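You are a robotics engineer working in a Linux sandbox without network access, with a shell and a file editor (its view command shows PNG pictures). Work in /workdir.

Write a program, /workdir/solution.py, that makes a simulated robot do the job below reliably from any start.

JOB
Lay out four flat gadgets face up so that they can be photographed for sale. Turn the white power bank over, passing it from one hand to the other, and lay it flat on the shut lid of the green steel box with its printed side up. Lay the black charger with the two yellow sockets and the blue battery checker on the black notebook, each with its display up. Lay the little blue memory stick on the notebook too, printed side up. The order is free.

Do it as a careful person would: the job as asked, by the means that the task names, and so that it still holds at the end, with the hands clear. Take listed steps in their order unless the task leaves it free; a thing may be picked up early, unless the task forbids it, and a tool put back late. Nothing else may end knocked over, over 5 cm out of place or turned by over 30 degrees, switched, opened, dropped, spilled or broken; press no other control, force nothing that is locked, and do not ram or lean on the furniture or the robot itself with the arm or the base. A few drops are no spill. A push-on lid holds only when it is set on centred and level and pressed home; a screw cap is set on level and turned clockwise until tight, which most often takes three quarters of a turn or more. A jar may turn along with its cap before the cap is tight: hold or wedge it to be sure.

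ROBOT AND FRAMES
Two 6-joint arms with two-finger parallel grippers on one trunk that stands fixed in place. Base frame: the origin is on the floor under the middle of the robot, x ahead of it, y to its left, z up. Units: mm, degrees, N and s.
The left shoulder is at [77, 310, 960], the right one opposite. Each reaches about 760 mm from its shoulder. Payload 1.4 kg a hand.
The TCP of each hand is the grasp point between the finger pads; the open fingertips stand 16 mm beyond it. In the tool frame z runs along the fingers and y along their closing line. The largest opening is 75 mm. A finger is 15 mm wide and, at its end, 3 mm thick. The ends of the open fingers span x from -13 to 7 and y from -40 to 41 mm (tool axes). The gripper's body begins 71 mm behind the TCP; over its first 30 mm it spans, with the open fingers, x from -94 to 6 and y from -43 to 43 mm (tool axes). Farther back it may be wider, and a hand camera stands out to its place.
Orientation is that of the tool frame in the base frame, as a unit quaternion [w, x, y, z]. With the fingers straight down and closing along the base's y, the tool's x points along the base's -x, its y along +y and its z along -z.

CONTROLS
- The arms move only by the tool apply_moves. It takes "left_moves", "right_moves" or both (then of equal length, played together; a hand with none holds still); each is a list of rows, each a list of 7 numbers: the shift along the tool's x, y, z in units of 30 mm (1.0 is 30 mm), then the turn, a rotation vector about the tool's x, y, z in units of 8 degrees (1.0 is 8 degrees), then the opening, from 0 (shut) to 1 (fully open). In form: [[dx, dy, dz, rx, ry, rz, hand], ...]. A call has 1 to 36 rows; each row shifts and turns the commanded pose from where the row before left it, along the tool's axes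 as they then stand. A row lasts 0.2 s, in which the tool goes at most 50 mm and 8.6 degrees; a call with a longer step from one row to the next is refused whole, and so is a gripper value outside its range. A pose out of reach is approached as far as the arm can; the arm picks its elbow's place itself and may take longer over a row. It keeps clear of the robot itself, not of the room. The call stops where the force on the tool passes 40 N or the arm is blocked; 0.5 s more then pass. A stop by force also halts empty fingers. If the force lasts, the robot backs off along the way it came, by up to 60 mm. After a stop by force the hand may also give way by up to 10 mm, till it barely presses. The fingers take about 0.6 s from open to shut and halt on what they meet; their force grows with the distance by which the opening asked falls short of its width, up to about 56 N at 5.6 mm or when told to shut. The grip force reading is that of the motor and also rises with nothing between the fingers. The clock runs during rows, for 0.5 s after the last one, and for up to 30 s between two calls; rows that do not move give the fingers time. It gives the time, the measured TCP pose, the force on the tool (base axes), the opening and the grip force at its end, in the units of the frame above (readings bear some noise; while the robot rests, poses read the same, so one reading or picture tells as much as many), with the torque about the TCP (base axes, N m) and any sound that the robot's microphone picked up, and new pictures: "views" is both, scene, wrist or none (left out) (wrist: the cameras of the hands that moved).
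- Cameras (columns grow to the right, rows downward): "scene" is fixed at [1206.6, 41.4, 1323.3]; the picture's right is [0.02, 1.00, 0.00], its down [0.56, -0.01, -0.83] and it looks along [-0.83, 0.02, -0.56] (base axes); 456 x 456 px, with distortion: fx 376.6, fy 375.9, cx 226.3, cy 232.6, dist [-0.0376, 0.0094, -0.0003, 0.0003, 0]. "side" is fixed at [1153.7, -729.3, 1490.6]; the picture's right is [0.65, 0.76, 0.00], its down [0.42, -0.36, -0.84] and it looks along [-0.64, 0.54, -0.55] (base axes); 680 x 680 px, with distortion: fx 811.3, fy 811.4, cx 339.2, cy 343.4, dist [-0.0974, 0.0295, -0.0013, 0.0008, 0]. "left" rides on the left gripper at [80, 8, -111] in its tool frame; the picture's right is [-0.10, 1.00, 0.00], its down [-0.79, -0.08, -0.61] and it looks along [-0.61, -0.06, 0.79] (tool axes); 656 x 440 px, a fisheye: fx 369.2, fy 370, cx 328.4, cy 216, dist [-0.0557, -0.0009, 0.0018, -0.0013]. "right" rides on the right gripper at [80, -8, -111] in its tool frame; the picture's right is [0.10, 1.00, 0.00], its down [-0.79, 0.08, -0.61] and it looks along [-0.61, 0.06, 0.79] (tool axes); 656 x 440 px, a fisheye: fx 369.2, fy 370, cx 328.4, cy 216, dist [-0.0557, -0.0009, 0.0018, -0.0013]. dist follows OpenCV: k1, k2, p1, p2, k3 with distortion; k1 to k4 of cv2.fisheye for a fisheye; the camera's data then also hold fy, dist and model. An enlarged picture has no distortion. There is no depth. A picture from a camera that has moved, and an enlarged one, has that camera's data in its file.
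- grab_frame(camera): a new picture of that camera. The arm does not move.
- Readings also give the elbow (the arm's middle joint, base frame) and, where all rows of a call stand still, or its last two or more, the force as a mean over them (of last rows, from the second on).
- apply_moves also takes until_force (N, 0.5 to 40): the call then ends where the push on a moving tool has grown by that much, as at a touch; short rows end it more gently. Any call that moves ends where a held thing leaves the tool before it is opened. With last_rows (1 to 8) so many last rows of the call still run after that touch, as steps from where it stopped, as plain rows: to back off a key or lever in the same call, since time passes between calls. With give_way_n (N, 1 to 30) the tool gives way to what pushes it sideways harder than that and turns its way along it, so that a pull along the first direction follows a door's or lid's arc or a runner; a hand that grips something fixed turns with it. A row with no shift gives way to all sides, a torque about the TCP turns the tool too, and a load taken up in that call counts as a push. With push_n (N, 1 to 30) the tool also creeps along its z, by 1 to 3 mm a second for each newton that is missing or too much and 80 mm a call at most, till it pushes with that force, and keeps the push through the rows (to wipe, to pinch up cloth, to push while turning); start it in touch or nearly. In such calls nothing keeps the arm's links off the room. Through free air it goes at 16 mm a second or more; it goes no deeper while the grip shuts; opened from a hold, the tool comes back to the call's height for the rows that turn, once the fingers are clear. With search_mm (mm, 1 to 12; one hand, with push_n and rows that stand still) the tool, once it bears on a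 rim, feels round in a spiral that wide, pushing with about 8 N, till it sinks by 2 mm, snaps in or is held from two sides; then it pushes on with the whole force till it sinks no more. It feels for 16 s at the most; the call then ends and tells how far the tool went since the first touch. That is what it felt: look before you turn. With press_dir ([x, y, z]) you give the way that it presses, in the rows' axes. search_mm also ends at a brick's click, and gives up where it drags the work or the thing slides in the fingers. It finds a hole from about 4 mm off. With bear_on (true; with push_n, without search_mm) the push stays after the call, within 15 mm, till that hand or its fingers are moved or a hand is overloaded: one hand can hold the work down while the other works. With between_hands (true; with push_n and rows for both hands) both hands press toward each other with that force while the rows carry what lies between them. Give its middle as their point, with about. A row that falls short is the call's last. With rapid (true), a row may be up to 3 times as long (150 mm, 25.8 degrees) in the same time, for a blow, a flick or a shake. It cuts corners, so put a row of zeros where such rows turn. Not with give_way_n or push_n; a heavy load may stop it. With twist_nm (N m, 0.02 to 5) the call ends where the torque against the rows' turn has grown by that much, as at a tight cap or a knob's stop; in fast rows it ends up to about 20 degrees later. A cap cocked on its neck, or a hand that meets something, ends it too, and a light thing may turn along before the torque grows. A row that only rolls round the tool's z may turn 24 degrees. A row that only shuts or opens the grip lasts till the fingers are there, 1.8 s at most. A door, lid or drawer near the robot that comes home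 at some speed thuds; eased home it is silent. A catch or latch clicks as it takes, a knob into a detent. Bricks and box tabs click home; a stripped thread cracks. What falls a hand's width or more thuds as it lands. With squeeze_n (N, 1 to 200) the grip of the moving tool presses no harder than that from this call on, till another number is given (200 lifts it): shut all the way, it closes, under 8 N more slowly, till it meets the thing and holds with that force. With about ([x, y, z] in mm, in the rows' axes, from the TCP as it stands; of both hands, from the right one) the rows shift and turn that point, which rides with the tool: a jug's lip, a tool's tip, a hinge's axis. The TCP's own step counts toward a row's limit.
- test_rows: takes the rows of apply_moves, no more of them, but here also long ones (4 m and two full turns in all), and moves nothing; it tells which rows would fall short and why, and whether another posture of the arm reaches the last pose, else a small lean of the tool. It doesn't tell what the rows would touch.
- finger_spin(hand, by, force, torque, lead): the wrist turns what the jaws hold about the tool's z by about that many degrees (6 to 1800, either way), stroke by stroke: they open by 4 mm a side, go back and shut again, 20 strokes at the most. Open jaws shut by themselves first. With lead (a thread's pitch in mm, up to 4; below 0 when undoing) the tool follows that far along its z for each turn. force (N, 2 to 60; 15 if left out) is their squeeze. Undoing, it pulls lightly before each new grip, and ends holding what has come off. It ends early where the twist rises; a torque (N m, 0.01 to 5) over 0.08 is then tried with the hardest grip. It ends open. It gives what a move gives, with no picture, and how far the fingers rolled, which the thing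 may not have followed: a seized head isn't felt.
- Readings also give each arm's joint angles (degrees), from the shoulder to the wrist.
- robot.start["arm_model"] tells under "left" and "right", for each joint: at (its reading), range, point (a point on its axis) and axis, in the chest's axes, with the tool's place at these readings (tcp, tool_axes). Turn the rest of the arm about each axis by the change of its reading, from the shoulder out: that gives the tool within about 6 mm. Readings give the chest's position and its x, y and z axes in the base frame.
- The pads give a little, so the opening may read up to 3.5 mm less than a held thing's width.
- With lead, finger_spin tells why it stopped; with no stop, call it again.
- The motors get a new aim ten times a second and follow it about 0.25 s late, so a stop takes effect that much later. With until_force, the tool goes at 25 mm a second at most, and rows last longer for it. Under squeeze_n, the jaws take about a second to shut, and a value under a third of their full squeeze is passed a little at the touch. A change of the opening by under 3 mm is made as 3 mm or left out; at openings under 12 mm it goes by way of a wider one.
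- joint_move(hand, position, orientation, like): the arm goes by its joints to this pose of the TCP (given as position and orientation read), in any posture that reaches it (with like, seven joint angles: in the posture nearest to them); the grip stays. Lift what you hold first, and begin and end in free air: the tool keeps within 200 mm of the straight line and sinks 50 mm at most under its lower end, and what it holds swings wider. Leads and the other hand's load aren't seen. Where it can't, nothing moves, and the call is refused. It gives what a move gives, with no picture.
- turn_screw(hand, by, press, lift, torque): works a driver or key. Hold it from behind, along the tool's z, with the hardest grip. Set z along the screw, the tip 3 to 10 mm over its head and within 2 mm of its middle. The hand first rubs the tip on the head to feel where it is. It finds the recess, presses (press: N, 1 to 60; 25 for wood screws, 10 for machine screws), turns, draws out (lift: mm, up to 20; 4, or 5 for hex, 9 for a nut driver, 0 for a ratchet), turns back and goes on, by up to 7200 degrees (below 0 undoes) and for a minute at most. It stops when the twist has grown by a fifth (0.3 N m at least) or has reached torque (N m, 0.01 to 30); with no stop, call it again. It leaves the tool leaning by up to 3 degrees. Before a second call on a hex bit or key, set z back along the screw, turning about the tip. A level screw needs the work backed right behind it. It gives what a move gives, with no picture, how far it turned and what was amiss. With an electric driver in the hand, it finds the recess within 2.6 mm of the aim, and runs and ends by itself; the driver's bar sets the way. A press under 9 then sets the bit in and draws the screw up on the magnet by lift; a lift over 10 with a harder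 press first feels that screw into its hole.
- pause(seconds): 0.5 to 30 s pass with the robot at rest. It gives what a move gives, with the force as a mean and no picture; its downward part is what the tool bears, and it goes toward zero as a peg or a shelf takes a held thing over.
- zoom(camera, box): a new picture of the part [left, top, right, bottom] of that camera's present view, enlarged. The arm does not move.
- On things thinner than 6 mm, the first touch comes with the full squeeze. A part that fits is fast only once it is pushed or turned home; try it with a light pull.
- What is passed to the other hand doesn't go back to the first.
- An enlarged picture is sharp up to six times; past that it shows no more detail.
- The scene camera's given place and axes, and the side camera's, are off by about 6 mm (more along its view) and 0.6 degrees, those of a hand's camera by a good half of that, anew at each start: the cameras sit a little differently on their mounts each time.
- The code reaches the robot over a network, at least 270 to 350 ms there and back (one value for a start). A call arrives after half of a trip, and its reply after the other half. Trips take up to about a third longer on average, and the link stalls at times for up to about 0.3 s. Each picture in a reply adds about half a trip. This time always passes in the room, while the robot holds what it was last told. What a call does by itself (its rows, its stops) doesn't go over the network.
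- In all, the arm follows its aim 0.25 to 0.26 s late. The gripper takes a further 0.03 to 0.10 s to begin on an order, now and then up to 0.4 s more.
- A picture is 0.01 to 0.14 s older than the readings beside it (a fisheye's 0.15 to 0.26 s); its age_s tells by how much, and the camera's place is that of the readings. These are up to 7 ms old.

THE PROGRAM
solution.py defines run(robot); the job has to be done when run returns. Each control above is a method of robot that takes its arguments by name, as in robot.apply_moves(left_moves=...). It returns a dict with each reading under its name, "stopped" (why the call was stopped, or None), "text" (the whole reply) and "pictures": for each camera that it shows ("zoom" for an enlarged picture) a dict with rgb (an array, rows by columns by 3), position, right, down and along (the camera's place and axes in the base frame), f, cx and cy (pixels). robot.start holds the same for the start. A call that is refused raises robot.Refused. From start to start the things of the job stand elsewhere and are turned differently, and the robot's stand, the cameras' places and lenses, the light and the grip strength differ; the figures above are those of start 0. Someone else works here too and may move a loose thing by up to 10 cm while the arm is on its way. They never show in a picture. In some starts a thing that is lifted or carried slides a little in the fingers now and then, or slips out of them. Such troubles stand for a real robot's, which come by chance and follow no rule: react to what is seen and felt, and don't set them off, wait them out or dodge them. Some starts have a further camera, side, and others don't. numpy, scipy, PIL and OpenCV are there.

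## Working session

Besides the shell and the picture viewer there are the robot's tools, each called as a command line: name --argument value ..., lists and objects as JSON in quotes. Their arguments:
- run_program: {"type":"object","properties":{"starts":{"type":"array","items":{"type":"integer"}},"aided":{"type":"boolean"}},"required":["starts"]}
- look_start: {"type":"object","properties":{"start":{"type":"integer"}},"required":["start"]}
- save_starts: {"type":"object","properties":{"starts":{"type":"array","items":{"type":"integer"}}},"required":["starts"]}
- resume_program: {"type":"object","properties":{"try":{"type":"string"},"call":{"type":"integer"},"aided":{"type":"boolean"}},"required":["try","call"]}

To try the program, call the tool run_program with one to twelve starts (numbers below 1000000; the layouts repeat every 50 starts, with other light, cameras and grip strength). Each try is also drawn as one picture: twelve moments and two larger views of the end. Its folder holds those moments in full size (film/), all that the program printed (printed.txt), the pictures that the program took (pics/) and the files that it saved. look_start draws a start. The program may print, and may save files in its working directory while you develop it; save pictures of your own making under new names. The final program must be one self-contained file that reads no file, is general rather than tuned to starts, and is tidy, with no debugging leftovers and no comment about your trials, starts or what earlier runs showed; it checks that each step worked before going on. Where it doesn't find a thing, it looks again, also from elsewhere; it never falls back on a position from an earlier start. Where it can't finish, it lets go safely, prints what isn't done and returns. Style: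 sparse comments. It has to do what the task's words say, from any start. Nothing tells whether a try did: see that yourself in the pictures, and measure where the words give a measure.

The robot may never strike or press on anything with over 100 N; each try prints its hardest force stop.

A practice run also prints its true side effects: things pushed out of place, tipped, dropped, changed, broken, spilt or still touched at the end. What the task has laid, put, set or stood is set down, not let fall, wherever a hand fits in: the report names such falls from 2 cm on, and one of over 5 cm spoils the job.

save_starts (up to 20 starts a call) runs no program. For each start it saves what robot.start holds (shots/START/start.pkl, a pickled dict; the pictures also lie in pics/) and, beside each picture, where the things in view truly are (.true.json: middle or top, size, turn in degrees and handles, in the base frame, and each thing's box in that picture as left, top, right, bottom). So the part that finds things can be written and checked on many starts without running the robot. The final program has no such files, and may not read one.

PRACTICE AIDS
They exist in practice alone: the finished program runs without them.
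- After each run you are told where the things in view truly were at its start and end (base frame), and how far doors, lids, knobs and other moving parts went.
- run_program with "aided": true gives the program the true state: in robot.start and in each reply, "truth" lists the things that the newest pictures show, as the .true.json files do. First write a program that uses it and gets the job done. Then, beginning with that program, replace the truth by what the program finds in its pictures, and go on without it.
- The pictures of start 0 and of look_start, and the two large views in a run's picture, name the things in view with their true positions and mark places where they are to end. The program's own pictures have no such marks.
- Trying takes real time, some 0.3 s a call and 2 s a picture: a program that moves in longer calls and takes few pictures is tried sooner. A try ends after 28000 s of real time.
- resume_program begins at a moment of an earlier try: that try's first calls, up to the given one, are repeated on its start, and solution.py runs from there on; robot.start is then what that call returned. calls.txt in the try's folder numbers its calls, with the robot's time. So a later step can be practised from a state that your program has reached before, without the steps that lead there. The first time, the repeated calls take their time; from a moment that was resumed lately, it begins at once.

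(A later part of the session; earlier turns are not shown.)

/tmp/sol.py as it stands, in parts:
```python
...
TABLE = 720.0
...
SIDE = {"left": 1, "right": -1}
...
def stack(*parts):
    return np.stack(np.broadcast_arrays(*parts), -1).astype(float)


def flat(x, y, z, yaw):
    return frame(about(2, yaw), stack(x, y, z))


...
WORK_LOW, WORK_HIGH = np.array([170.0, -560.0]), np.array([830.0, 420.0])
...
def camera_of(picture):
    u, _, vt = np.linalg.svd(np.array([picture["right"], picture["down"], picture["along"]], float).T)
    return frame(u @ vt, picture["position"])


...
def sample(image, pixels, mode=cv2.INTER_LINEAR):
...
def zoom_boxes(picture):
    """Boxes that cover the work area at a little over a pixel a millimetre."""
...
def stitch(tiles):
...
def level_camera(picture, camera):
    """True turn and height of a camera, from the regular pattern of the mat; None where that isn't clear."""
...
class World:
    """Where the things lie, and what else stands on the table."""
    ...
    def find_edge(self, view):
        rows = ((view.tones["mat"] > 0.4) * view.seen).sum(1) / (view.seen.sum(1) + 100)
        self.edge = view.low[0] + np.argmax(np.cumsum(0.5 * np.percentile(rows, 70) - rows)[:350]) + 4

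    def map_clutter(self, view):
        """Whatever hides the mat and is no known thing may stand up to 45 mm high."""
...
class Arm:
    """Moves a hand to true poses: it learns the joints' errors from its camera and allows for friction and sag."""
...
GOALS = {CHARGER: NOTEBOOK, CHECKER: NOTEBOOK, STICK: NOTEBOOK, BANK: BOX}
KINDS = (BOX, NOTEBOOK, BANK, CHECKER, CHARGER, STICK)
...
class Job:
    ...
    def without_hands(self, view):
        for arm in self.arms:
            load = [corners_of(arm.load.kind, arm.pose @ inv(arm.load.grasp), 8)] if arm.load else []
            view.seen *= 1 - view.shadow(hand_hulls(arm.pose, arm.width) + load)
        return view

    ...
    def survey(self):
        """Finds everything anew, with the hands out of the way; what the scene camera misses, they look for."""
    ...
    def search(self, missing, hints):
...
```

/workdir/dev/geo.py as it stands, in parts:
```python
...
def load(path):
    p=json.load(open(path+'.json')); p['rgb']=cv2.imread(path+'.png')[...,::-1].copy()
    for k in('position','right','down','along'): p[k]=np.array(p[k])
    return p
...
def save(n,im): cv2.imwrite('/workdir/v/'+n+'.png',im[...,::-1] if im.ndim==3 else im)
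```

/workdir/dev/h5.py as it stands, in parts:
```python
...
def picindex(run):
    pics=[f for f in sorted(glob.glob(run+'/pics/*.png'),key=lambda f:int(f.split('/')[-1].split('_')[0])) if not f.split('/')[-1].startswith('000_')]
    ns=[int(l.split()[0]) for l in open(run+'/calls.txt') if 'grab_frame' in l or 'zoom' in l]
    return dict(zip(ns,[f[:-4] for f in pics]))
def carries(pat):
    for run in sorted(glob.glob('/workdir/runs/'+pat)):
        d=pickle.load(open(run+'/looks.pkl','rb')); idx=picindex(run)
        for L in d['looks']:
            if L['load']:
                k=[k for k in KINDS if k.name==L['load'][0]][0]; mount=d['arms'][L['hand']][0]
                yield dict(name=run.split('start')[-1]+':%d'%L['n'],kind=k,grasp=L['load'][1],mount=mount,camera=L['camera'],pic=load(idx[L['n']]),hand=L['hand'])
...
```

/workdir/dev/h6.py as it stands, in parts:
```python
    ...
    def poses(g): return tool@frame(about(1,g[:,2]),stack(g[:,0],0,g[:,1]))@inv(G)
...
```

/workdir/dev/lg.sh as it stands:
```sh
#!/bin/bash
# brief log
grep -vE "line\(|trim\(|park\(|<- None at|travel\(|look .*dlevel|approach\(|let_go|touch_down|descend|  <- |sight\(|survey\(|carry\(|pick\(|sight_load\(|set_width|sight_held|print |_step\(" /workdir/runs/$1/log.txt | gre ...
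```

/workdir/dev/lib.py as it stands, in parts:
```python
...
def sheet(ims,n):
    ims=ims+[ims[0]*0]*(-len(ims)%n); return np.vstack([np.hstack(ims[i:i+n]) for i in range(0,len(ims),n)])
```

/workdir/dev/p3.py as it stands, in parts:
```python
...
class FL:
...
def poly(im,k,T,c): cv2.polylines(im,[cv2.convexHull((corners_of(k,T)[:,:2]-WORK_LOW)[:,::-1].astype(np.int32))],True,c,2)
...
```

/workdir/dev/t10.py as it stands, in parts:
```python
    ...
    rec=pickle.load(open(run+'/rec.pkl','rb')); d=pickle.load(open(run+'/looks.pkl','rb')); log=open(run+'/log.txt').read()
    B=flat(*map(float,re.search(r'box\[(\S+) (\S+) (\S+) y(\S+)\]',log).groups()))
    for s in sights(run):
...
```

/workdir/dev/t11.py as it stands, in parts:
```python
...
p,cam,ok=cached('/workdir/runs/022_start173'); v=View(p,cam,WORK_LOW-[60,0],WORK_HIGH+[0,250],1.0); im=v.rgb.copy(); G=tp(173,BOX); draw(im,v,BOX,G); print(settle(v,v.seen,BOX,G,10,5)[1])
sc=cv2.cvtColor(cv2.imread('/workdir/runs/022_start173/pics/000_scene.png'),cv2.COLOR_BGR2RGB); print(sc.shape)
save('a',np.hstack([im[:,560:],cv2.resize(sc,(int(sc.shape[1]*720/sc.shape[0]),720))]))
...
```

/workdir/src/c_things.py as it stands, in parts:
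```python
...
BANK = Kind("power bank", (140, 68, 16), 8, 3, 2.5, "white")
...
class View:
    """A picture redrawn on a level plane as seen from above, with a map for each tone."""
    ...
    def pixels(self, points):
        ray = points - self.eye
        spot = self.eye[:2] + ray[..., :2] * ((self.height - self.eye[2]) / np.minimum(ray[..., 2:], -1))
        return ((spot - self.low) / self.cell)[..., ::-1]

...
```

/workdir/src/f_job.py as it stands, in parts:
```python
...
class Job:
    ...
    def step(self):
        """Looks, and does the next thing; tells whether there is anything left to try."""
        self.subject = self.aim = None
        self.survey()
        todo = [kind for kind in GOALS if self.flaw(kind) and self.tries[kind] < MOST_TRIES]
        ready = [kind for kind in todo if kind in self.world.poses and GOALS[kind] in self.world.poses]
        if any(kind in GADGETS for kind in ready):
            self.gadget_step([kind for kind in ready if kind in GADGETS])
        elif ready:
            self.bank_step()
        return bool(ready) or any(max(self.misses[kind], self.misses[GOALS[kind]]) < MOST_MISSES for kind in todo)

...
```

```bash
cd /workdir; dev/lg.sh 024_start218 190 | grep -v "register" | sed -n '/plan_slide/,$p' | head -40; grep "<- None box" runs/024_start218/log.txt | tail -12 | cut -c1-260 | head -5; echo; dev/lg.sh 024_start215 190 | grep -v "register\|settle" | head -70
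```

```text
110 plan_slide((right), power bank) -> (right, <374.7 89.1 752.0 az-60.0 t-0.0 r0.0>, [ 30. -10.   0.]) 
110 slide(power bank, right, <374.7 89.1 752.0 az-60.0 t-0.0 r0.0>, [ 30. -10.   0.])
112 settle power bank [374.7 89.1 728.0 y-2.8] -> ([372.8 91.9 728.0 y-2.9], 0.97)
114 settle power bank [374.7 89.1 728.0 y-2.9] -> ([374.3 90.0 728.0 y-2.9], 0.92)
128 plan_slide((right), power bank) -> (right, <405.1 88.8 752.0 az-60.0 t-0.0 r0.0>, [-30. -10.   0.]) 
128 slide(power bank, right, <405.1 88.8 752.0 az-60.0 t-0.0 r0.0>, [-30. -10.   0.])
130 settle power bank [405.1 88.8 728.0 y-1.7] -> ([405.3 89.1 728.0 y-1.7], 0.98)
132 settle power bank [405.1 88.8 728.0 y-1.7] -> ([404.7 89.3 728.0 y-1.6], 0.94)
147 plan_slide((right), power bank) -> (right, <372.0 82.7 752.0 az-60.0 t-0.0 r0.0>, [-20.   0.   0.]) 
147 slide(power bank, right, <372.0 82.7 752.0 az-60.0 t-0.0 r0.0>, [-20.   0.   0.])
149 settle power bank [372.0 82.7 728.0 y-1.9] -> ([371.7 82.7 728.0 y-1.9], 0.96)
151 settle power bank [372.0 82.7 728.0 y-1.9] -> ([372.5 82.9 728.0 y-1.9], 0.92)
167 plan_slide((right), power bank) -> None 
167 bring_in_reach(right, power bank, <-26.2 0.0 10.2 az-0.0 t-20.0 r0.0>)
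167 !! bring_in_reach: Setback the right hand can't get at the power bank
167 recover()
175 plan_slide((right), power bank) -> None 
175 bring_in_reach(right, power bank, <-26.2 0.0 10.2 az-0.0 t-20.0 r0.0>)
175 !! bring_in_reach: Setback the right hand can't get at the power bank
175 recover()
183 plan_slide((right), power bank) -> None 
183 bring_in_reach(right, power bank, <-26.2 0.0 10.2 az-0.0 t-20.0 r0.0>)
183 !! bring_in_reach: Setback the right hand can't get at the power bank
183 recover()
191 plan_slide((right), power bank) -> None 
191 bring_in_reach(right, power bank, <-26.2 0.0 10.2 az-0.0 t-20.0 r0.0>)
191 !! bring_in_reach: Setback the right hand can't get at the power bank
191 recover()
199 plan_slide((right), power bank) -> None 
199 bring_in_reach(right, power bank, <-26.2 0.0 10.2 az-0.0 t-20.0 r0.0>)
199 !! bring_in_reach: Setback the right hand can't get at the power bank
199 recover()
207 plan_slide((right), power bank) -> None 
207 bring_in_reach(right, power bank, <-26.2 0.0 10.2 az-0.0 t-20.0 r0.0>)
207 !! bring_in_reach: Setback the right hand can't get at the power bank
207 recover()
215 plan_slide((right), power bank) -> None 
215 bring_in_reach(right, power bank, <-26.2 0.0 10.2 az-0.0 t-20.0 r0.0>)
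215 !! bring_in_reach: Setback the right hand can't get at the power bank
215 recover()
 128  188.8     <- None box[365.0 247.6 756.5 y-0.0] notebook[506.3 -45.7 726.5 y176.1] bank[405.1 88.8 728.0 y-1.7] checker[447.6 -57.3 742.0 y-93.9] charger[567.4 -61.6 749.5 y-94.5] stick[502.1 -54.1 737.5 y-94.3] edge 215.0
 147  219.8     <- None box[364.8 247.6 756.5 y-0.0] notebook[506.3 -45.7 726.5 y176.1] bank[372.0 82.7 728.0 y-1.9] checker[447.6 -57.3 742.0 y-93.9] charger[567.4 -61.6 749.5 y-94.5] stick[502.1 -54.1 737.5 y-94.4] edge 215.0
 167  251.8     <- None box[364.7 247.6 756.5 y0.0] notebook[506.2 -45.8 726.5 y176.1] bank[344.9 87.5 728.0 y-2.4] checker[447.6 -57.3 742.0 y-93.9] charger[567.4 -61.6 749.5 y-94.5] stick[502.0 -54.1 737.5 y-94.4] edge 215.0
 175  251.8     <- None box[364.8 247.6 756.5 y-0.1] notebook[506.3 -45.8 726.5 y176.1] bank[344.9 87.5 728.0 y-2.4] checker[447.6 -57.3 742.0 y-93.9] charger[567.4 -61.6 749.5 y-94.5] stick[502.0 -54.1 737.5 y-94.4] edge 215.0
 183  251.8     <- None box[364.4 247.6 756.5 y0.1] notebook[506.3 -45.7 726.5 y176.1] bank[344.9 87.5 728.0 y-2.4] checker[447.6 -57.3 742.0 y-93.9] charger[567.4 -61.6 749.5 y-94.5] stick[502.0 -54.1 737.5 y-94.3] edge 215.0

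10 search((power bank))
18 plan_gadget((left, right), (charger, checker, memory stick)) -> Carry(memory stick,right,cost 10.5,to [521.2 -104.3 737.5 y2.0],grasp <-4.9 0.0 13.1 az-0.0 t-10.0 r0.0>,notebook) 
26 lay(right, [521.2 -104.3 737.5 y2.0], notebook)
28 follow_support(right, notebook)
44 plan_gadget((left, right), (charger, checker)) -> Carry(charger,left,cost 17.8,to [620.8 -34.7 749.5 y-177.9],grasp <37.4 -0.0 5.3 az180.0 t-45.0 r0.0>,notebook) 
52 lay(left, [620.8 -34.7 749.5 y-177.9], notebook)
54 follow_support(left, notebook)
68 plan_gadget((left, right), (checker)) -> None 
68 plan_gadget((left, right), (checker, charger)) -> Carry(charger,right,cost 7.4,to [622.2 -70.8 749.5 y-177.9],grasp <19.1 -0.0 6.6 az180.0 t-34.0 r0.0>,notebook) 
80 lay(right, [622.2 -70.8 749.5 y-177.9], notebook)
82 follow_support(right, notebook)
96 plan_gadget((left, right), (checker)) -> None 
96 plan_gadget((left, right), (checker, charger)) -> Carry(charger,right,cost 7.1,to [622.5 -76.8 749.5 y-177.9],grasp <4.1 -0.0 6.6 az180.0 t-34.0 r0.0>,notebook) 
104 lay(right, [622.5 -76.8 749.5 y-177.9], notebook)
106 follow_support(right, notebook)
120 plan_gadget((left, right), (checker)) -> None 
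120 plan_gadget((left, right), (checker, charger)) -> Carry(charger,right,cost 7.0,to [622.5 -76.8 749.5 y-177.9],grasp <4.1 -0.0 6.6 az180.0 t-34.0 r0.0>,notebook) 
128 lay(right, [622.5 -76.8 749.5 y-177.9], notebook)
130 follow_support(right, notebook)
144 plan_gadget((left, right), (checker)) -> None 
144 plan_gadget((left, right), (checker, charger)) -> Carry(charger,right,cost 7.1,to [622.6 -76.8 749.5 y-177.9],grasp <4.1 -0.0 6.6 az180.0 t-34.0 r0.0>,notebook) 
153 lay(right, [622.6 -76.8 749.5 y-177.9], notebook)
155 follow_support(right, notebook)
169 plan_gadget((left, right), (checker)) -> None 
169 plan_gadget((left, right), (checker, charger)) -> Carry(charger,right,cost 7.1,to [622.5 -76.8 749.5 y-177.9],grasp <4.1 -0.0 6.6 az180.0 t-34.0 r0.0>,notebook) 
177 lay(right, [622.5 -76.8 749.5 y-177.9], notebook)
179 follow_support(right, notebook)
193 plan_gadget((left, right), (checker)) -> None 
193 plan_gadget((left, right), (checker, charger)) -> Carry(charger,right,cost 7.1,to [622.6 -76.8 749.5 y-177.9],grasp <4.1 -0.0 6.6 az180.0 t-34.0 r0.0>,notebook) 
201 lay(right, [622.6 -76.8 749.5 y-177.9], notebook)
203 follow_support(right, notebook)
218 plan_gadget((left, right), (checker)) -> None 
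218 plan_gadget((left, right), (checker, charger)) -> Carry(charger,right,cost 7.1,to [622.7 -76.8 749.5 y-177.9],grasp <4.1 -0.0 6.6 az180.0 t-34.0 r0.0>,notebook) 
227 lay(right, [622.7 -76.8 749.5 y-177.9], notebook)
229 follow_support(right, notebook)
243 plan_gadget((left, right), (checker)) -> None 
243 plan_gadget((left, right), (checker, charger)) -> Carry(charger,right,cost 7.2,to [622.7 -76.8 749.5 y-177.9],grasp <4.1 -0.0 6.6 az180.0 t-34.0 r0.0>,notebook) 
251 lay(right, [622.7 -76.8 749.5 y-177.9], notebook)
253 follow_support(right, notebook)
267 plan_gadget((left, right), (checker)) -> None 
267 plan_gadget((left, right), (checker, charger)) -> Carry(charger,right,cost 7.1,to [622.6 -76.8 749.5 y-177.9],grasp <4.1 -0.0 6.6 az180.0 t-34.0 r0.0>,notebook) 
275 lay(right, [622.6 -76.8 749.5 y-177.9], notebook)
277 follow_support(right, notebook)
291 plan_gadget((left, right), (checker)) -> None 
291 plan_gadget((left, right), (checker, charger)) -> Carry(charger,right,cost 7.0,to [622.8 -76.7 749.5 y-177.9],grasp <4.1 -0.0 6.6 az180.0 t-34.0 r0.0>,notebook) 
299 lay(right, [622.8 -76.7 749.5 y-177.9], notebook)
301 follow_support(right, notebook)
315 plan_gadget((left, right), (checker)) -> None 
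315 plan_gadget((left, right), (checker, charger)) -> Carry(charger,right,cost 7.2,to [622.7 -76.7 749.5 y-177.9],grasp <4.1 -0.0 6.6 az180.0 t-34.0 r0.0>,notebook) 
323 lay(right, [622.7 -76.7 749.5 y-177.9], notebook)
325 follow_support(right, notebook)
339 plan_gadget((left, right), (checker)) -> None 
339 plan_gadget((left, right), (checker, charger)) -> Carry(charger,right,cost 7.1,to [622.8 -76.6 749.5 y-177.9],grasp <4.1 -0.0 6.6 az180.0 t-34.0 r0.0>,notebook) 
347 lay(right, [622.8 -76.6 749.5 y-177.9], notebook)
349 follow_support(right, notebook)
363 plan_gadget((left, right), (checker)) -> None 
363 plan_gadget((left, right), (checker, charger)) -> Carry(charger,right,cost 7.1,to [622.8 -76.7 749.5 y-177.8],grasp <4.1 -0.0 6.6 az180.0 t-34.0 r0.0>,notebook) 
371 lay(right, [622.8 -76.7 749.5 y-177.8], notebook)
373 follow_support(right, notebook)
387 plan_gadget((left, right), (checker)) -> None 
387 plan_gadget((left, right), (checker, charger)) -> Carry(charger,right,cost 7.1,to [622.8 -76.6 749.5 y-177.8],grasp <4.1 -0.0 6.6 az180.0 t-34.0 r0.0>,notebook) 
398 lay(right, [622.8 -76.6 749.5 y-177.8], notebook)
400 follow_support(right, notebook)
414 plan_gadget((left, right), (checker)) -> None 
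414 plan_gadget((left, right), (checker, charger)) -> Carry(charger,right,cost 7.1,to [622.9 -76.5 749.5 y-177.8],grasp <4.1 -0.0 6.6 az180.0 t-34.0 r0.0>,notebook) 
424 lay(right, [622.9 -76.5 749.5 y-177.8], notebook)
426 follow_support(right, notebook)
442 plan_gadget((left, right), (checker)) -> None 
442 plan_gadget((left, right), (checker, charger)) -> Carry(charger,right,cost 7.2,to [623.0 -76.5 749.5 y-177.8],grasp <4.1 -0.0 6.6 az180.0 t-34.0 r0.0>,notebook) 
451 lay(right, [623.0 -76.5 749.5 y-177.8], notebook)
```

```bash
cd /workdir; sed -n '/plan_slide/,/bring_in_reach/p' runs/024_start218/log.txt | grep -v "print\|settle\|look\|survey\|park\|<- None box" | cut -c1-200 | head -90; cat dev/p3.py
```

```text
 110  160.7     plan_slide((right), power bank) -> (right, <374.7 89.1 752.0 az-60.0 t-0.0 r0.0>, [ 30. -10.   0.]) 
 110  160.7     slide(power bank, right, <374.7 89.1 752.0 az-60.0 t-0.0 r0.0>, [ 30. -10.   0.])
 110  160.7       approach(right, power bank, <0.0 0.0 24.0 az-57.2 t-0.0 r0.0>, 34.00, (3, 3, 3, 1.50, 1.50, 1.50))
 110  160.7         travel(right, <374.7 89.1 812.0 az-60.0 t-0.0 r0.0>, 34.00)
 111  169.4           <- None at <374.3 87.8 812.2 az-59.8 t0.3 r0.1> w34.0 F[-5.2 -5.9 -0.1]
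 111  169.4         sight(right, power bank, False)
 112  169.4           <- 0.00 [374.7 89.1 728.0 y-2.9] hand <376.0 83.8 810.3 az-59.8 t-0.2 r-0.4> res [ 0.7 -3.1 -1.7 -0.4  0.1 -0. ]
 113  172.4         line(right, <374.7 89.1 759.0 az-60.1 t-0.0 r0.0>, 12) -> None at <373.1 87.6 758.1 az-59.9 t-0.1 r-0.4> w34.0 F[-3.2 -3.5  2. ]
 113  172.4         trim(right, <374.7 89.1 759.0 az-60.1 t-0.0 r0.0>, [3.  3.  3.  1.5 1.5 1.5], 4) -> None [ 0.5  2.2 -0.9 -0.4  0.1  0.2]
 113  172.4         sight(right, power bank, True)
 114  172.4           <- 0.00 [374.7 89.1 728.0 y-2.9] hand <373.0 86.5 757.5 az-60.0 t-0.1 r-0.5> res [ 0.2 -3.1 -1.6 -0.3  0.1 -0. ]
 114  172.4         <- <374.7 89.1 752.0 az-60.1 t-0.0 r0.0> 
 114  172.4       touch_down(right, <374.7 89.1 752.0 az-60.1 t-0.0 r0.0>, 24)
 115  176.1         line(right, <374.7 89.1 728.0 az-60.1 t-0.0 r0.0>, 4, None) -> None at <374.7 89.8 749.7 az-60.0 t0.6 r0.1> w34.0 F[-4.6 -4.1  9.2]
 115  176.1         <- <374.7 89.1 728.0 az-60.1 t-0.0 r0.0> at <374.7 89.8 749.7 az-60.0 t0.6 r0.1> w34.0 F[-4.6 -4.1  9.2]
 116  178.8       line(right, <411.4 76.9 728.0 az-60.1 t-0.0 r0.0>, 6, <374.7 89.1 728.0 az-60.1 t-0.0 r0.0>) -> None at <402.1 88.9 749.3 az-59.1 t3.8 r0.1> w34.0 F[-6.8 -3.4  7.3]
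 117  180.6       line(right, <420.6 65.6 728.0 az-60.1 t-0.0 r0.0>, 6, <411.4 76.9 728.0 az-60.1 t-0.0 r0.0>) -> None at <413.2 81.1 749.8 az-59.6 t3.9 r0.5> w34.2 F[1.6 5.8 5.4]
 118  182.9       line(right, <413.2 81.1 749.8 az-60.1 t-0.0 r0.0>, 6, <420.6 65.6 728.0 az-60.1 t-0.0 r0.0>) -> None at <413.7 83.5 759.9 az-59.7 t0.7 r0.8> w34.0 F[-3.8 -4.7  0.3]
 119  184.9       line(right, <413.2 81.1 784.8 az-60.1 t-0.0 r0.0>, 9, <413.2 81.1 749.8 az-60.1 t-0.0 r0.0>) -> None at <410.3 80.6 782.6 az-59.7 t0.6 r-0.4> w34.0 F[ 5.9  5.9 -2.2]
 119  184.9       travel(right, <225.0 -300.0 975.0 az-0.0 t-8.0 r0.0>, 75.00)
 120  188.8         <- None at <224.6 -301.7 974.7 az0.0 t-7.7 r0.3> w74.5 F[-0.3  0.8 -2.9]
 128  188.8   bank_step()
 128  188.8     plan_slide((right), power bank) -> (right, <405.1 88.8 752.0 az-60.0 t-0.0 r0.0>, [-30. -10.   0.]) 
 128  188.8     slide(power bank, right, <405.1 88.8 752.0 az-60.0 t-0.0 r0.0>, [-30. -10.   0.])
 128  188.8       approach(right, power bank, <0.0 0.0 24.0 az-58.3 t-0.0 r0.0>, 34.00, (3, 3, 3, 1.50, 1.50, 1.50))
 128  188.8         travel(right, <405.1 88.8 812.0 az-60.0 t-0.0 r0.0>, 34.00)
 129  197.7           <- None at <404.1 87.6 811.3 az-60.0 t0.3 r0.0> w34.5 F[4.3 3.8 0.5]
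 129  197.7         sight(right, power bank, False)
 130  197.7           <- 0.00 [405.1 88.8 728.0 y-1.7] hand <403.9 87.2 811.6 az-59.9 t0.3 r0.0> res [-0.2 -2.4 -0.8 -0.2  0.  -0. ]
 131  200.8         line(right, <405.1 88.8 759.0 az-60.0 t-0.0 r0.0>, 12) -> None at <403.1 87.9 757.4 az-59.9 t0.0 r-0.2> w34.5 F[1.2 0.1 1.6]
 131  200.8         trim(right, <405.1 88.8 759.0 az-60.0 t-0.0 r0.0>, [3.  3.  3.  1.5 1.5 1.5], 4) -> None [-0.2  2.2 -1.6 -0.2 -0.   0.1]
 131  200.8         sight(right, power bank, True)
 132  200.8           <- 0.00 [405.1 88.8 728.0 y-1.6] hand <402.9 87.4 757.3 az-60.0 t0.1 r-0.3> res [-0.3 -2.1 -0.6 -0.1  0.1 -0. ]
 132  200.8         <- <405.1 88.8 752.0 az-60.0 t-0.0 r0.0> 
 132  200.8       touch_down(right, <405.1 88.8 752.0 az-60.0 t-0.0 r0.0>, 24)
 133  204.5         line(right, <405.1 88.8 728.0 az-60.0 t-0.0 r0.0>, 4, None) -> None at <405.9 90.1 749.9 az-60.0 t0.3 r0.0> w34.7 F[-5.4 -5.7  7.9]
 133  204.5         <- <405.1 88.8 728.0 az-60.0 t-0.0 r0.0> at <405.9 90.1 749.9 az-60.0 t0.3 r0.0> w34.7 F[-5.4 -5.7  7.9]
 134  207.1       line(right, <368.5 76.6 728.0 az-60.0 t-0.0 r0.0>, 6, <405.1 88.8 728.0 az-60.0 t-0.0 r0.0>) -> None at <392.7 90.8 753.2 az-61.1 t1.2 r5.9> w34.3 F[5.4 2.1 5. ]
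 135  209.4       line(right, <345.0 63.6 728.0 az-60.0 t-0.0 r0.0>, 6, <368.5 76.6 728.0 az-60.0 t-0.0 r0.0>) -> None at <370.0 84.5 753.6 az-61.1 t1.9 r7.0> w34.3 F[6.  4.2 3.6]
 136  211.0       line(right, <344.3 57.0 728.0 az-60.0 t-0.0 r0.0>, 6, <345.0 63.6 728.0 az-60.0 t-0.0 r0.0>) -> None at <371.2 81.8 754.0 az-61.4 t2.5 r7.6> w34.2 F[6.1 6.7 3.4]
 137  213.9       line(right, <371.2 81.8 754.0 az-60.0 t-0.0 r0.0>, 6, <344.3 57.0 728.0 az-60.0 t-0.0 r0.0>) -> None at <370.4 80.7 754.6 az-60.4 t0.4 r-0.2> w34.5 F[-4.9 -4.6  1.5]
 138  215.9       line(right, <371.2 81.8 789.0 az-60.0 t-0.0 r0.0>, 9, <371.2 81.8 754.0 az-60.0 t-0.0 r0.0>) -> None at <370.7 78.6 786.0 az-60.1 t-0.2 r-0.6> w34.5 F[ 0.6  0.5 -2. ]
 138  215.9       travel(right, <225.0 -300.0 975.0 az-0.0 t-8.0 r0.0>, 75.00)
 139  219.8         <- None at <223.3 -300.2 974.7 az-0.0 t-7.8 r-0.1> w74.5 F[ 0.2  1.2 -1.9]
 147  219.8   bank_step()
 147  219.8     plan_slide((right), power bank) -> (right, <372.0 82.7 752.0 az-60.0 t-0.0 r0.0>, [-20.   0.   0.]) 
 147  219.8     slide(power bank, right, <372.0 82.7 752.0 az-60.0 t-0.0 r0.0>, [-20.   0.   0.])
 147  219.8       approach(right, power bank, <0.0 0.0 24.0 az-58.1 t-0.0 r0.0>, 34.00, (3, 3, 3, 1.50, 1.50, 1.50))
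 147  219.8         travel(right, <372.0 82.7 812.0 az-60.0 t-0.0 r0.0>, 34.00)
 148  228.7           <- None at <370.3 81.6 812.1 az-59.7 t0.1 r-0.1> w34.5 F[-5.  -7.2  0.3]
 148  228.7         sight(right, power bank, False)
 149  228.7           <- 0.00 [372.0 82.7 728.0 y-1.9] hand <370.8 81.4 811.7 az-59.7 t-0.0 r-0.1> res [ 0.2 -1.5 -0.7 -0.1 -0.  -0. ]
 150  231.8         line(right, <372.0 82.7 759.0 az-60.0 t-0.0 r0.0>, 12) -> None at <371.1 81.9 758.5 az-60.1 t0.1 r-0.1> w34.5 F[0.2 0.8 2.2]
 150  231.8         trim(right, <372.0 82.7 759.0 az-60.0 t-0.0 r0.0>, [3.  3.  3.  1.5 1.5 1.5], 4) -> None [ 0.3  1.3 -0.5 -0.1 -0.1 -0.1]
 150  231.8         sight(right, power bank, True)
 151  231.8           <- 0.00 [372.0 82.7 728.0 y-1.9] hand <371.0 81.5 757.7 az-60.0 t0.1 r-0.2> res [ 0.1 -1.4 -1.2 -0.1  0.   0.1]
 151  231.8         <- <372.0 82.7 752.0 az-60.0 t-0.0 r0.0> 
 151  231.8       touch_down(right, <372.0 82.7 752.0 az-60.0 t-0.0 r0.0>, 24)
 152  235.5         line(right, <372.0 82.7 728.0 az-60.0 t-0.0 r0.0>, 4, None) -> None at <370.7 83.7 749.7 az-60.0 t0.4 r-0.0> w34.3 F[ 2.6  1.3 10.6]
 152  235.5         <- <372.0 82.7 728.0 az-60.0 t-0.0 r0.0> at <370.7 83.7 749.7 az-60.0 t0.4 r-0.0> w34.3 F[ 2.6  1.3 10.6]
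 153  237.7       line(right, <345.0 82.7 728.0 az-60.0 t-0.0 r0.0>, 6, <372.0 82.7 728.0 az-60.0 t-0.0 r0.0>) -> None at <363.4 89.8 752.2 az-60.7 t1.1 r3.8> w34.3 F[5.5 1.  5.6]
 154  239.8       line(right, <325.3 76.6 728.0 az-60.0 t-0.0 r0.0>, 6, <345.0 82.7 728.0 az-60.0 t-0.0 r0.0>) -> None at <350.1 92.9 753.4 az-60.9 t1.8 r6.0> w34.3 F[4.5 2.1 5.3]
 155  241.4       line(right, <319.0 67.4 728.0 az-60.0 t-0.0 r0.0>, 6, <325.3 76.6 728.0 az-60.0 t-0.0 r0.0>) -> None at <345.7 90.1 753.6 az-61.1 t2.7 r7.2> w34.3 F[3.8 3.8 5.7]
 156  243.1       line(right, <316.9 61.0 728.0 az-60.0 t-0.0 r0.0>, 6, <319.0 67.4 728.0 az-60.0 t-0.0 r0.0>) -> None at <342.3 87.4 753.8 az-61.0 t3.3 r7.5> w34.2 F[3.3 3.7 3.6]
 157  245.9       line(right, <342.3 87.4 753.8 az-60.0 t-0.0 r0.0>, 6, <316.9 61.0 728.0 az-60.0 t-0.0 r0.0>) -> None at <341.7 85.4 753.4 az-60.5 t0.6 r-0.3> w34.5 F[-3.4 -5.4 -0.5]
 158  248.0       line(right, <342.3 87.4 788.8 az-60.0 t-0.0 r0.0>, 9, <342.3 87.4 753.8 az-60.0 t-0.0 r0.0>) -> None at <341.6 84.1 785.2 az-60.3 t0.3 r-0.9> w34.5 F[ 0.   0.9 -2.1]
 158  248.0       travel(right, <225.0 -300.0 975.0 az-0.0 t-8.0 r0.0>, 75.00)
 159  251.8         <- None at <223.9 -301.5 973.1 az-0.1 t-7.7 r0.2> w74.5 F[ 0.6  3.1 -3.2]
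 167  251.8   bank_step()
 167  251.8     plan_slide((right), power bank) -> None 
 167  251.8     bring_in_reach(right, power bank, <-26.2 0.0 10.2 az-0.0 t-20.0 r0.0>)
 175  251.8     plan_slide((right), power bank) -> None 
 175  251.8     bring_in_reach(right, power bank, <-26.2 0.0 10.2 az-0.0 t-20.0 r0.0>)
 183  251.8     plan_slide((right), power bank) -> None 
 183  251.8     bring_in_reach(right, power bank, <-26.2 0.0 10.2 az-0.0 t-20.0 r0.0>)
 191  251.8     plan_slide((right), power bank) -> None 
 191  251.8     bring_in_reach(right, power bank, <-26.2 0.0 10.2 az-0.0 t-20.0 r0.0>)
 199  251.8     plan_slide((right), power bank) -> None 
 199  251.8     bring_in_reach(right, power bank, <-26.2 0.0 10.2 az-0.0 t-20.0 r0.0>)
 207  251.8     plan_slide((right), power bank) -> None 
 207  251.8     bring_in_reach(right, power bank, <-26.2 0.0 10.2 az-0.0 t-20.0 r0.0>)
 215  251.8     plan_slide((right), power bank) -> None 
 215  251.8     bring_in_reach(right, power bank, <-26.2 0.0 10.2 az-0.0 t-20.0 r0.0>)
 223  251.8     plan_slide((right), power bank) -> None 
 223  251.8     bring_in_reach(right, power bank, <-26.2 0.0 10.2 az-0.0 t-20.0 r0.0>)
 231  251.8     plan_slide((right), power bank) -> None 
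 231  251.8     bring_in_reach(right, power bank, <-26.2 0.0 10.2 az-0.0 t-20.0 r0.0>)
from lib import *
class FL:
    def __init__(s): s.reply={'pictures':{'scene':{'position':[1200,0,1300]}}}|{h+'_orientation':[0,0,1,0] for h in SIDE}|{h+'_position':[300,300*SIDE[h],950] for h in SIDE}
def mk(s,rng=None):
    w=World(); th=truth(s)
    for k in KINDS: T=truepose(th,k); w.poses[k]=flat(*T[:2,3],TABLE+k.size[2]/2,yaw_of(T))
    arms=[Arm(FL(),h) for h in SIDE]
    return w,arms
def tilt_of(G): return np.degrees(np.arctan2(G[:2,2]@-G[:2,0]/np.linalg.norm(G[:2,0]),-G[2,2]))
def poly(im,k,T,c): cv2.polylines(im,[cv2.convexHull((corners_of(k,T)[:,:2]-WORK_LOW)[:,::-1].astype(np.int32))],True,c,2)
if __name__=='__main__':
  ims=[]; rng=np.random.default_rng(0)
  for s in map(int,sys.argv[1:]):
    w,arms=mk(s); out='%d'%s; t0=time.time(); im=np.zeros((660,980,3),np.uint8)
    for k,T in w.poses.items(): poly(im,k,T,(255,255,255))
    for it in range(8):
        rem=[k for k in GADGETS if not w.lies_on(k,NOTEBOOK,-4)]
        if not rem: break
        pl=plan_gadget(w,arms,rem)
        if pl is None: out+=' | STUCK'; break
        q=pl.arm.modelled_joints(pl.target@pl.grasp)
        out+=' | %s %s t%.0f c%.1f e%.0f%s'%(pl.kind.name[:3],pl.arm.hand[0],tilt_of(pl.grasp),pl.cost,q[2]-13.8,' i%.0f'%w.inset(pl.kind,pl.target,NOTEBOOK) if pl.support else ' RELAY')
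        w.poses[pl.kind]=pl.target@flat(*rng.normal(0,2,2),0,rng.normal(0,1)); poly(im,pl.kind,w.poses[pl.kind],(0,255,255) if pl.support else (255,0,255))
    print(out,'%.1fs'%(time.time()-t0)); ims.append(cv2.resize(im,None,fx=.45,fy=.45,interpolation=cv2.INTER_AREA))
  save('a',sheet(ims,3))
```

View /workdir/runs/024_start218/film.png

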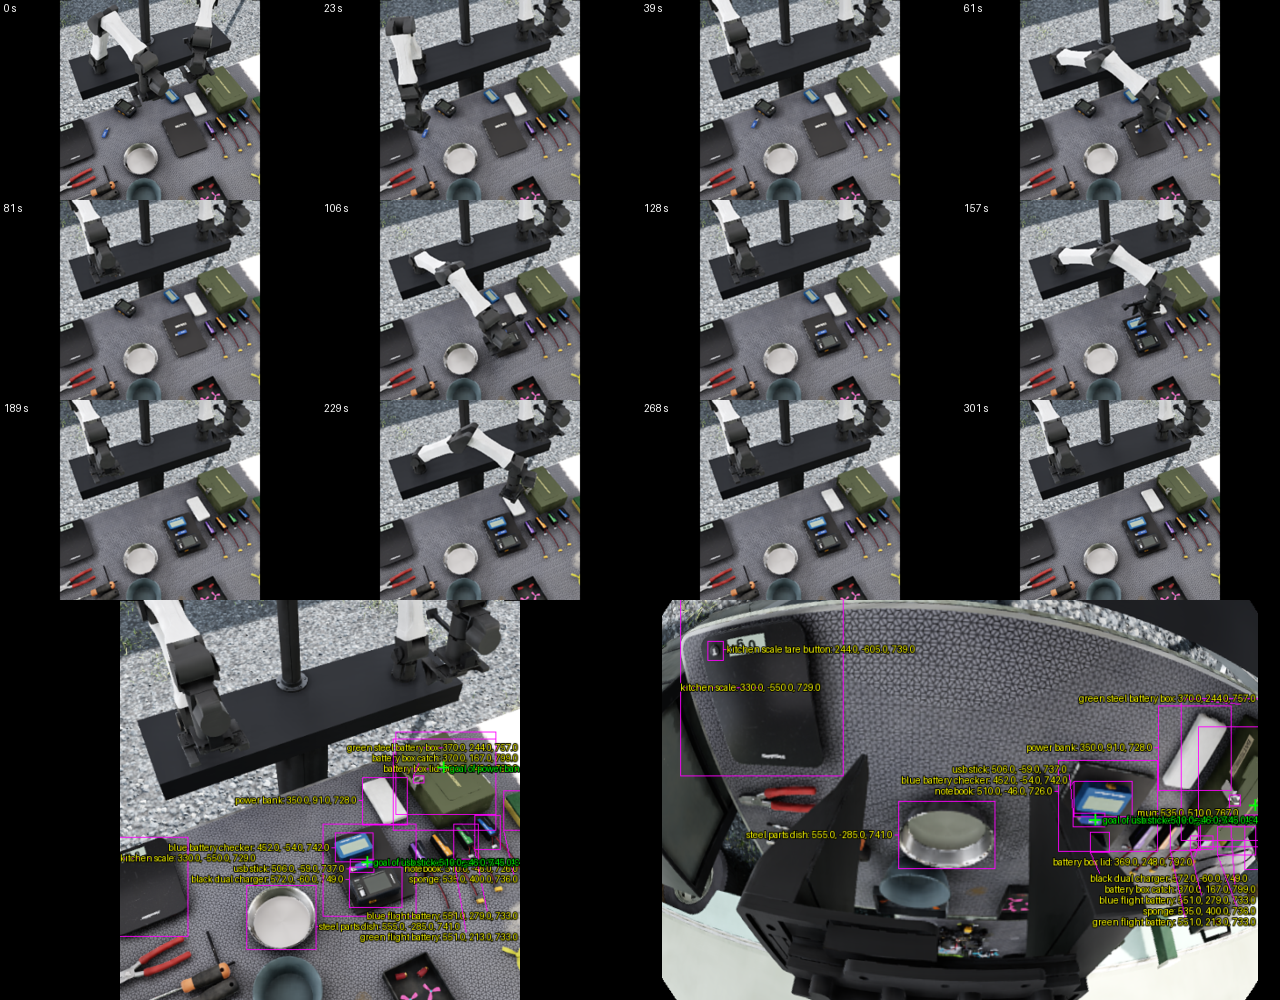

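```bash
cd /workdir/dev; cat > rp.py <<'E'
from h5 import *
from p3 import FL, poly
import re
def state(name, n):
    """Job with the world as logged at the survey that ended at call n."""
    run=glob.glob('/workdir/runs/'+name.replace('/','_start'))[0]; idx=picindex(run); lines=open(run+'/log.txt').read().split('\n')
    ends=[i for i,l in enumerate(lines) if '<- None ' in l and ' edge ' in l and int(l.split()[0])<=n]; i=ends[-1]
    j0=max(k for k in range(i) if 'survey()' in lines[k]); n0=int(lines[j0].split()[0])
    ns=[k for k in sorted(idx) if k>n0 and 'zoom' in idx[k]]; start=load(run+'/pics/000_scene') if os.path.exists(run+'/pics/000_scene.png') else None
    first=[k for k in sorted(idx) if 'zoom' in idx[k]]; cnt=next(c for c,(a,b) in enumerate(zip(first,first[1:]),1) if b!=a+1)
    if start is not None: cnt=len(zoom_boxes(start))
    p0=stitch([load(idx[k]) for k in first[:cnt]]); cam=level_camera(p0,camera_of(load(idx[first[0]])))
    p=stitch([load(idx[k]) for k in ns[:cnt]])
    j=Job.__new__(Job); j.world=w=World(); j.misses=Counter(); j.tries=Counter(); j.fallen=set(); j.passed=False; j.face_up={k:k is not BANK for k in GOALS}
    l=FL(); l.reply['pictures']['scene']['position']=cam[:3,3]; l.reply.update(left_grip_width=75,right_grip_width=75); j.left,j.right=j.arms=[Arm(l,h) for h in SIDE]
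    d=pickle.load(open(run+'/looks.pkl','rb'))
    for a in j.arms:
        l.reply[a.hand+'_position']=list(a.rest[:3,3]); x,y,z,ww=Rotation.from_matrix(a.rest[:3,:3]).as_quat(); l.reply[a.hand+'_orientation']=[ww,x,y,z]
        if a.hand in d['arms']: a.mount,a.errors=d['arms'][a.hand][:2]
    for k in KINDS:
        m=re.search(k.name.split()[-1]+r'\[(\S+) (\S+) (\S+) y(\S+)\]',lines[i])
        if m: w.poses[k]=flat(*map(float,m.groups()))
    j.view=v=j.without_hands(View(p,cam,WORK_LOW-[60,0],WORK_HIGH+[0,140],1.0)); w.find_edge(v); w.map_clutter(v)
    return j
def show(j,extra=()):
    w=j.world; X,Y=np.meshgrid(*(np.arange(a,b,1.0) for a,b in zip(WORK_LOW,WORK_HIGH)),indexing='ij')
    im=sample(j.view.rgb,j.view.pixels(stack(X,Y,TABLE))).copy()
    for (top,near),c in zip(w.clutter,((255,255,0),(255,128,0),(255,0,0))):
        m=cv2.resize((near>500).astype(np.uint8),im.shape[1::-1]); cv2.drawContours(im,cv2.findContours(m,cv2.RETR_LIST,cv2.CHAIN_APPROX_NONE)[0],-1,c,1)
    for k,T in w.poses.items(): poly(im,k,T,(0,255,0))
    for k,T in extra: poly(im,k,T,(0,255,255))
    return im
if __name__=='__main__':
    save('a',sheet([show(state(a.split(':')[0],int(a.split(':')[1])))[:520,200:] for a in sys.argv[1:]],2))
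E
python3 rp.py 024/218:167 024/215:68;  cd ..; dev/lg.sh 022_start165 170 | grep -v "register\|settle" | head -24; grep " edge " runs/024_start215/log.txt | head -4 | cut -c1-260
```

```text
10 search((power bank))
20 plan_gadget((left, right), (charger, checker, memory stick)) -> Carry(memory stick,right,cost 7.5,to [521.9 -7.0 737.5 y1.9],grasp <-6.8 0.0 13.2 az-0.0 t-20.0 r0.0>,n
28 lay(right, [521.9 -7.0 737.5 y1.9], notebook)
30 follow_support(right, notebook)
45 plan_gadget((left, right), (charger, checker)) -> Carry(checker,right,cost 8.0,to [524.0 -73.0 742.0 y91.9],grasp <27.7 -0.0 10.1 az180.0 t10.0 r0.0>,notebook) 
54 lay(right, [524.0 -73.0 742.0 y91.9], notebook)
56 follow_support(right, notebook)
70 plan_gadget((left, right), (charger)) -> Carry(charger,right,cost 3.6,to [620.4 -76.0 749.5 y2.0],grasp <-4.1 0.0 6.6 az-0.0 t-34.0 r0.0>,notebook) 
78 lay(right, [620.4 -76.0 749.5 y2.0], notebook)
80 follow_support(right, notebook)
94 plan_slide((right), power bank) -> (right, <376.5 150.4 752.5 az75.0 t-27.0 r0.0>, [  0. -40.   0.]) 
94 slide(power bank, right, <376.5 150.4 752.5 az75.0 t-27.0 r0.0>, [  0. -40.   0.])
123 pass_over(power bank)
123 plan_pass(power bank, right, ([-27.8  -0.  -10.3] [ 52.6   0.  172.1]), left, <14.2 0.0 10.1 az-0.0 t-25.0 r0.0>) -> ([ 480. -140.  850.] [-89.4  11.8  11.8]) 
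126 held [-7.  -1.7 -2.2 -0.4  1.5  0.7] 0.64
126 take_over(power bank, ([ 474.9 -142.1  852. ] [-90.3  13.8  11.3]), <14.2 0.0 10.1 az-0.0 t-25.0 r0.0>)
128 held [-1.   0.2  0.9  0.2 -0.2  0. ] 0.57
130 held [ 0.6  0.3 -0.6  0.1 -0.5  0.2] 0.59
137 lay(left, [374.0 303.9 802.0 y0.1], box)
139 follow_support(left, box)
153 recover()
153 run() -> None 
153 cpu 32
  18   32.9     <- None box[368.3 299.0 756.5 y0.0] notebook[585.4 -54.0 726.5 y-178.0] checker[290.2 100.8 729.0 y179.6] charger[239.0 -210.8 736.5 y87.6] stick[349.5 -197.4 724.5 y5.9] bank[375.1 147.1 728.0 y175.7] edge 221.0
  44   65.0     <- None box[368.3 298.9 756.5 y0.1] notebook[585.5 -54.0 726.5 y-177.9] checker[290.2 100.8 729.0 y179.6] charger[239.0 -210.8 736.5 y87.6] stick[517.0 -104.6 737.5 y1.8] bank[358.6 152.0 728.0 y-5.8] edge 221.0
  68  116.1     <- None box[368.3 299.0 756.5 y0.1] notebook[585.6 -54.1 726.5 y-177.9] checker[290.2 100.8 729.0 y179.6] charger[619.9 -37.3 749.5 y-177.5] stick[517.1 -106.0 737.5 y1.9] bank[358.7 152.0 728.0 y-5.8] edge 221.0
  96  161.6     <- None box[368.3 298.9 756.5 y-0.0] notebook[585.7 -54.1 726.5 y-177.9] checker[290.2 100.8 729.0 y179.6] charger[619.8 -73.1 749.5 y-178.1] stick[518.6 -104.6 737.5 y1.3] bank[358.7 152.0 728.0 y-5.9] edge 221.0
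```

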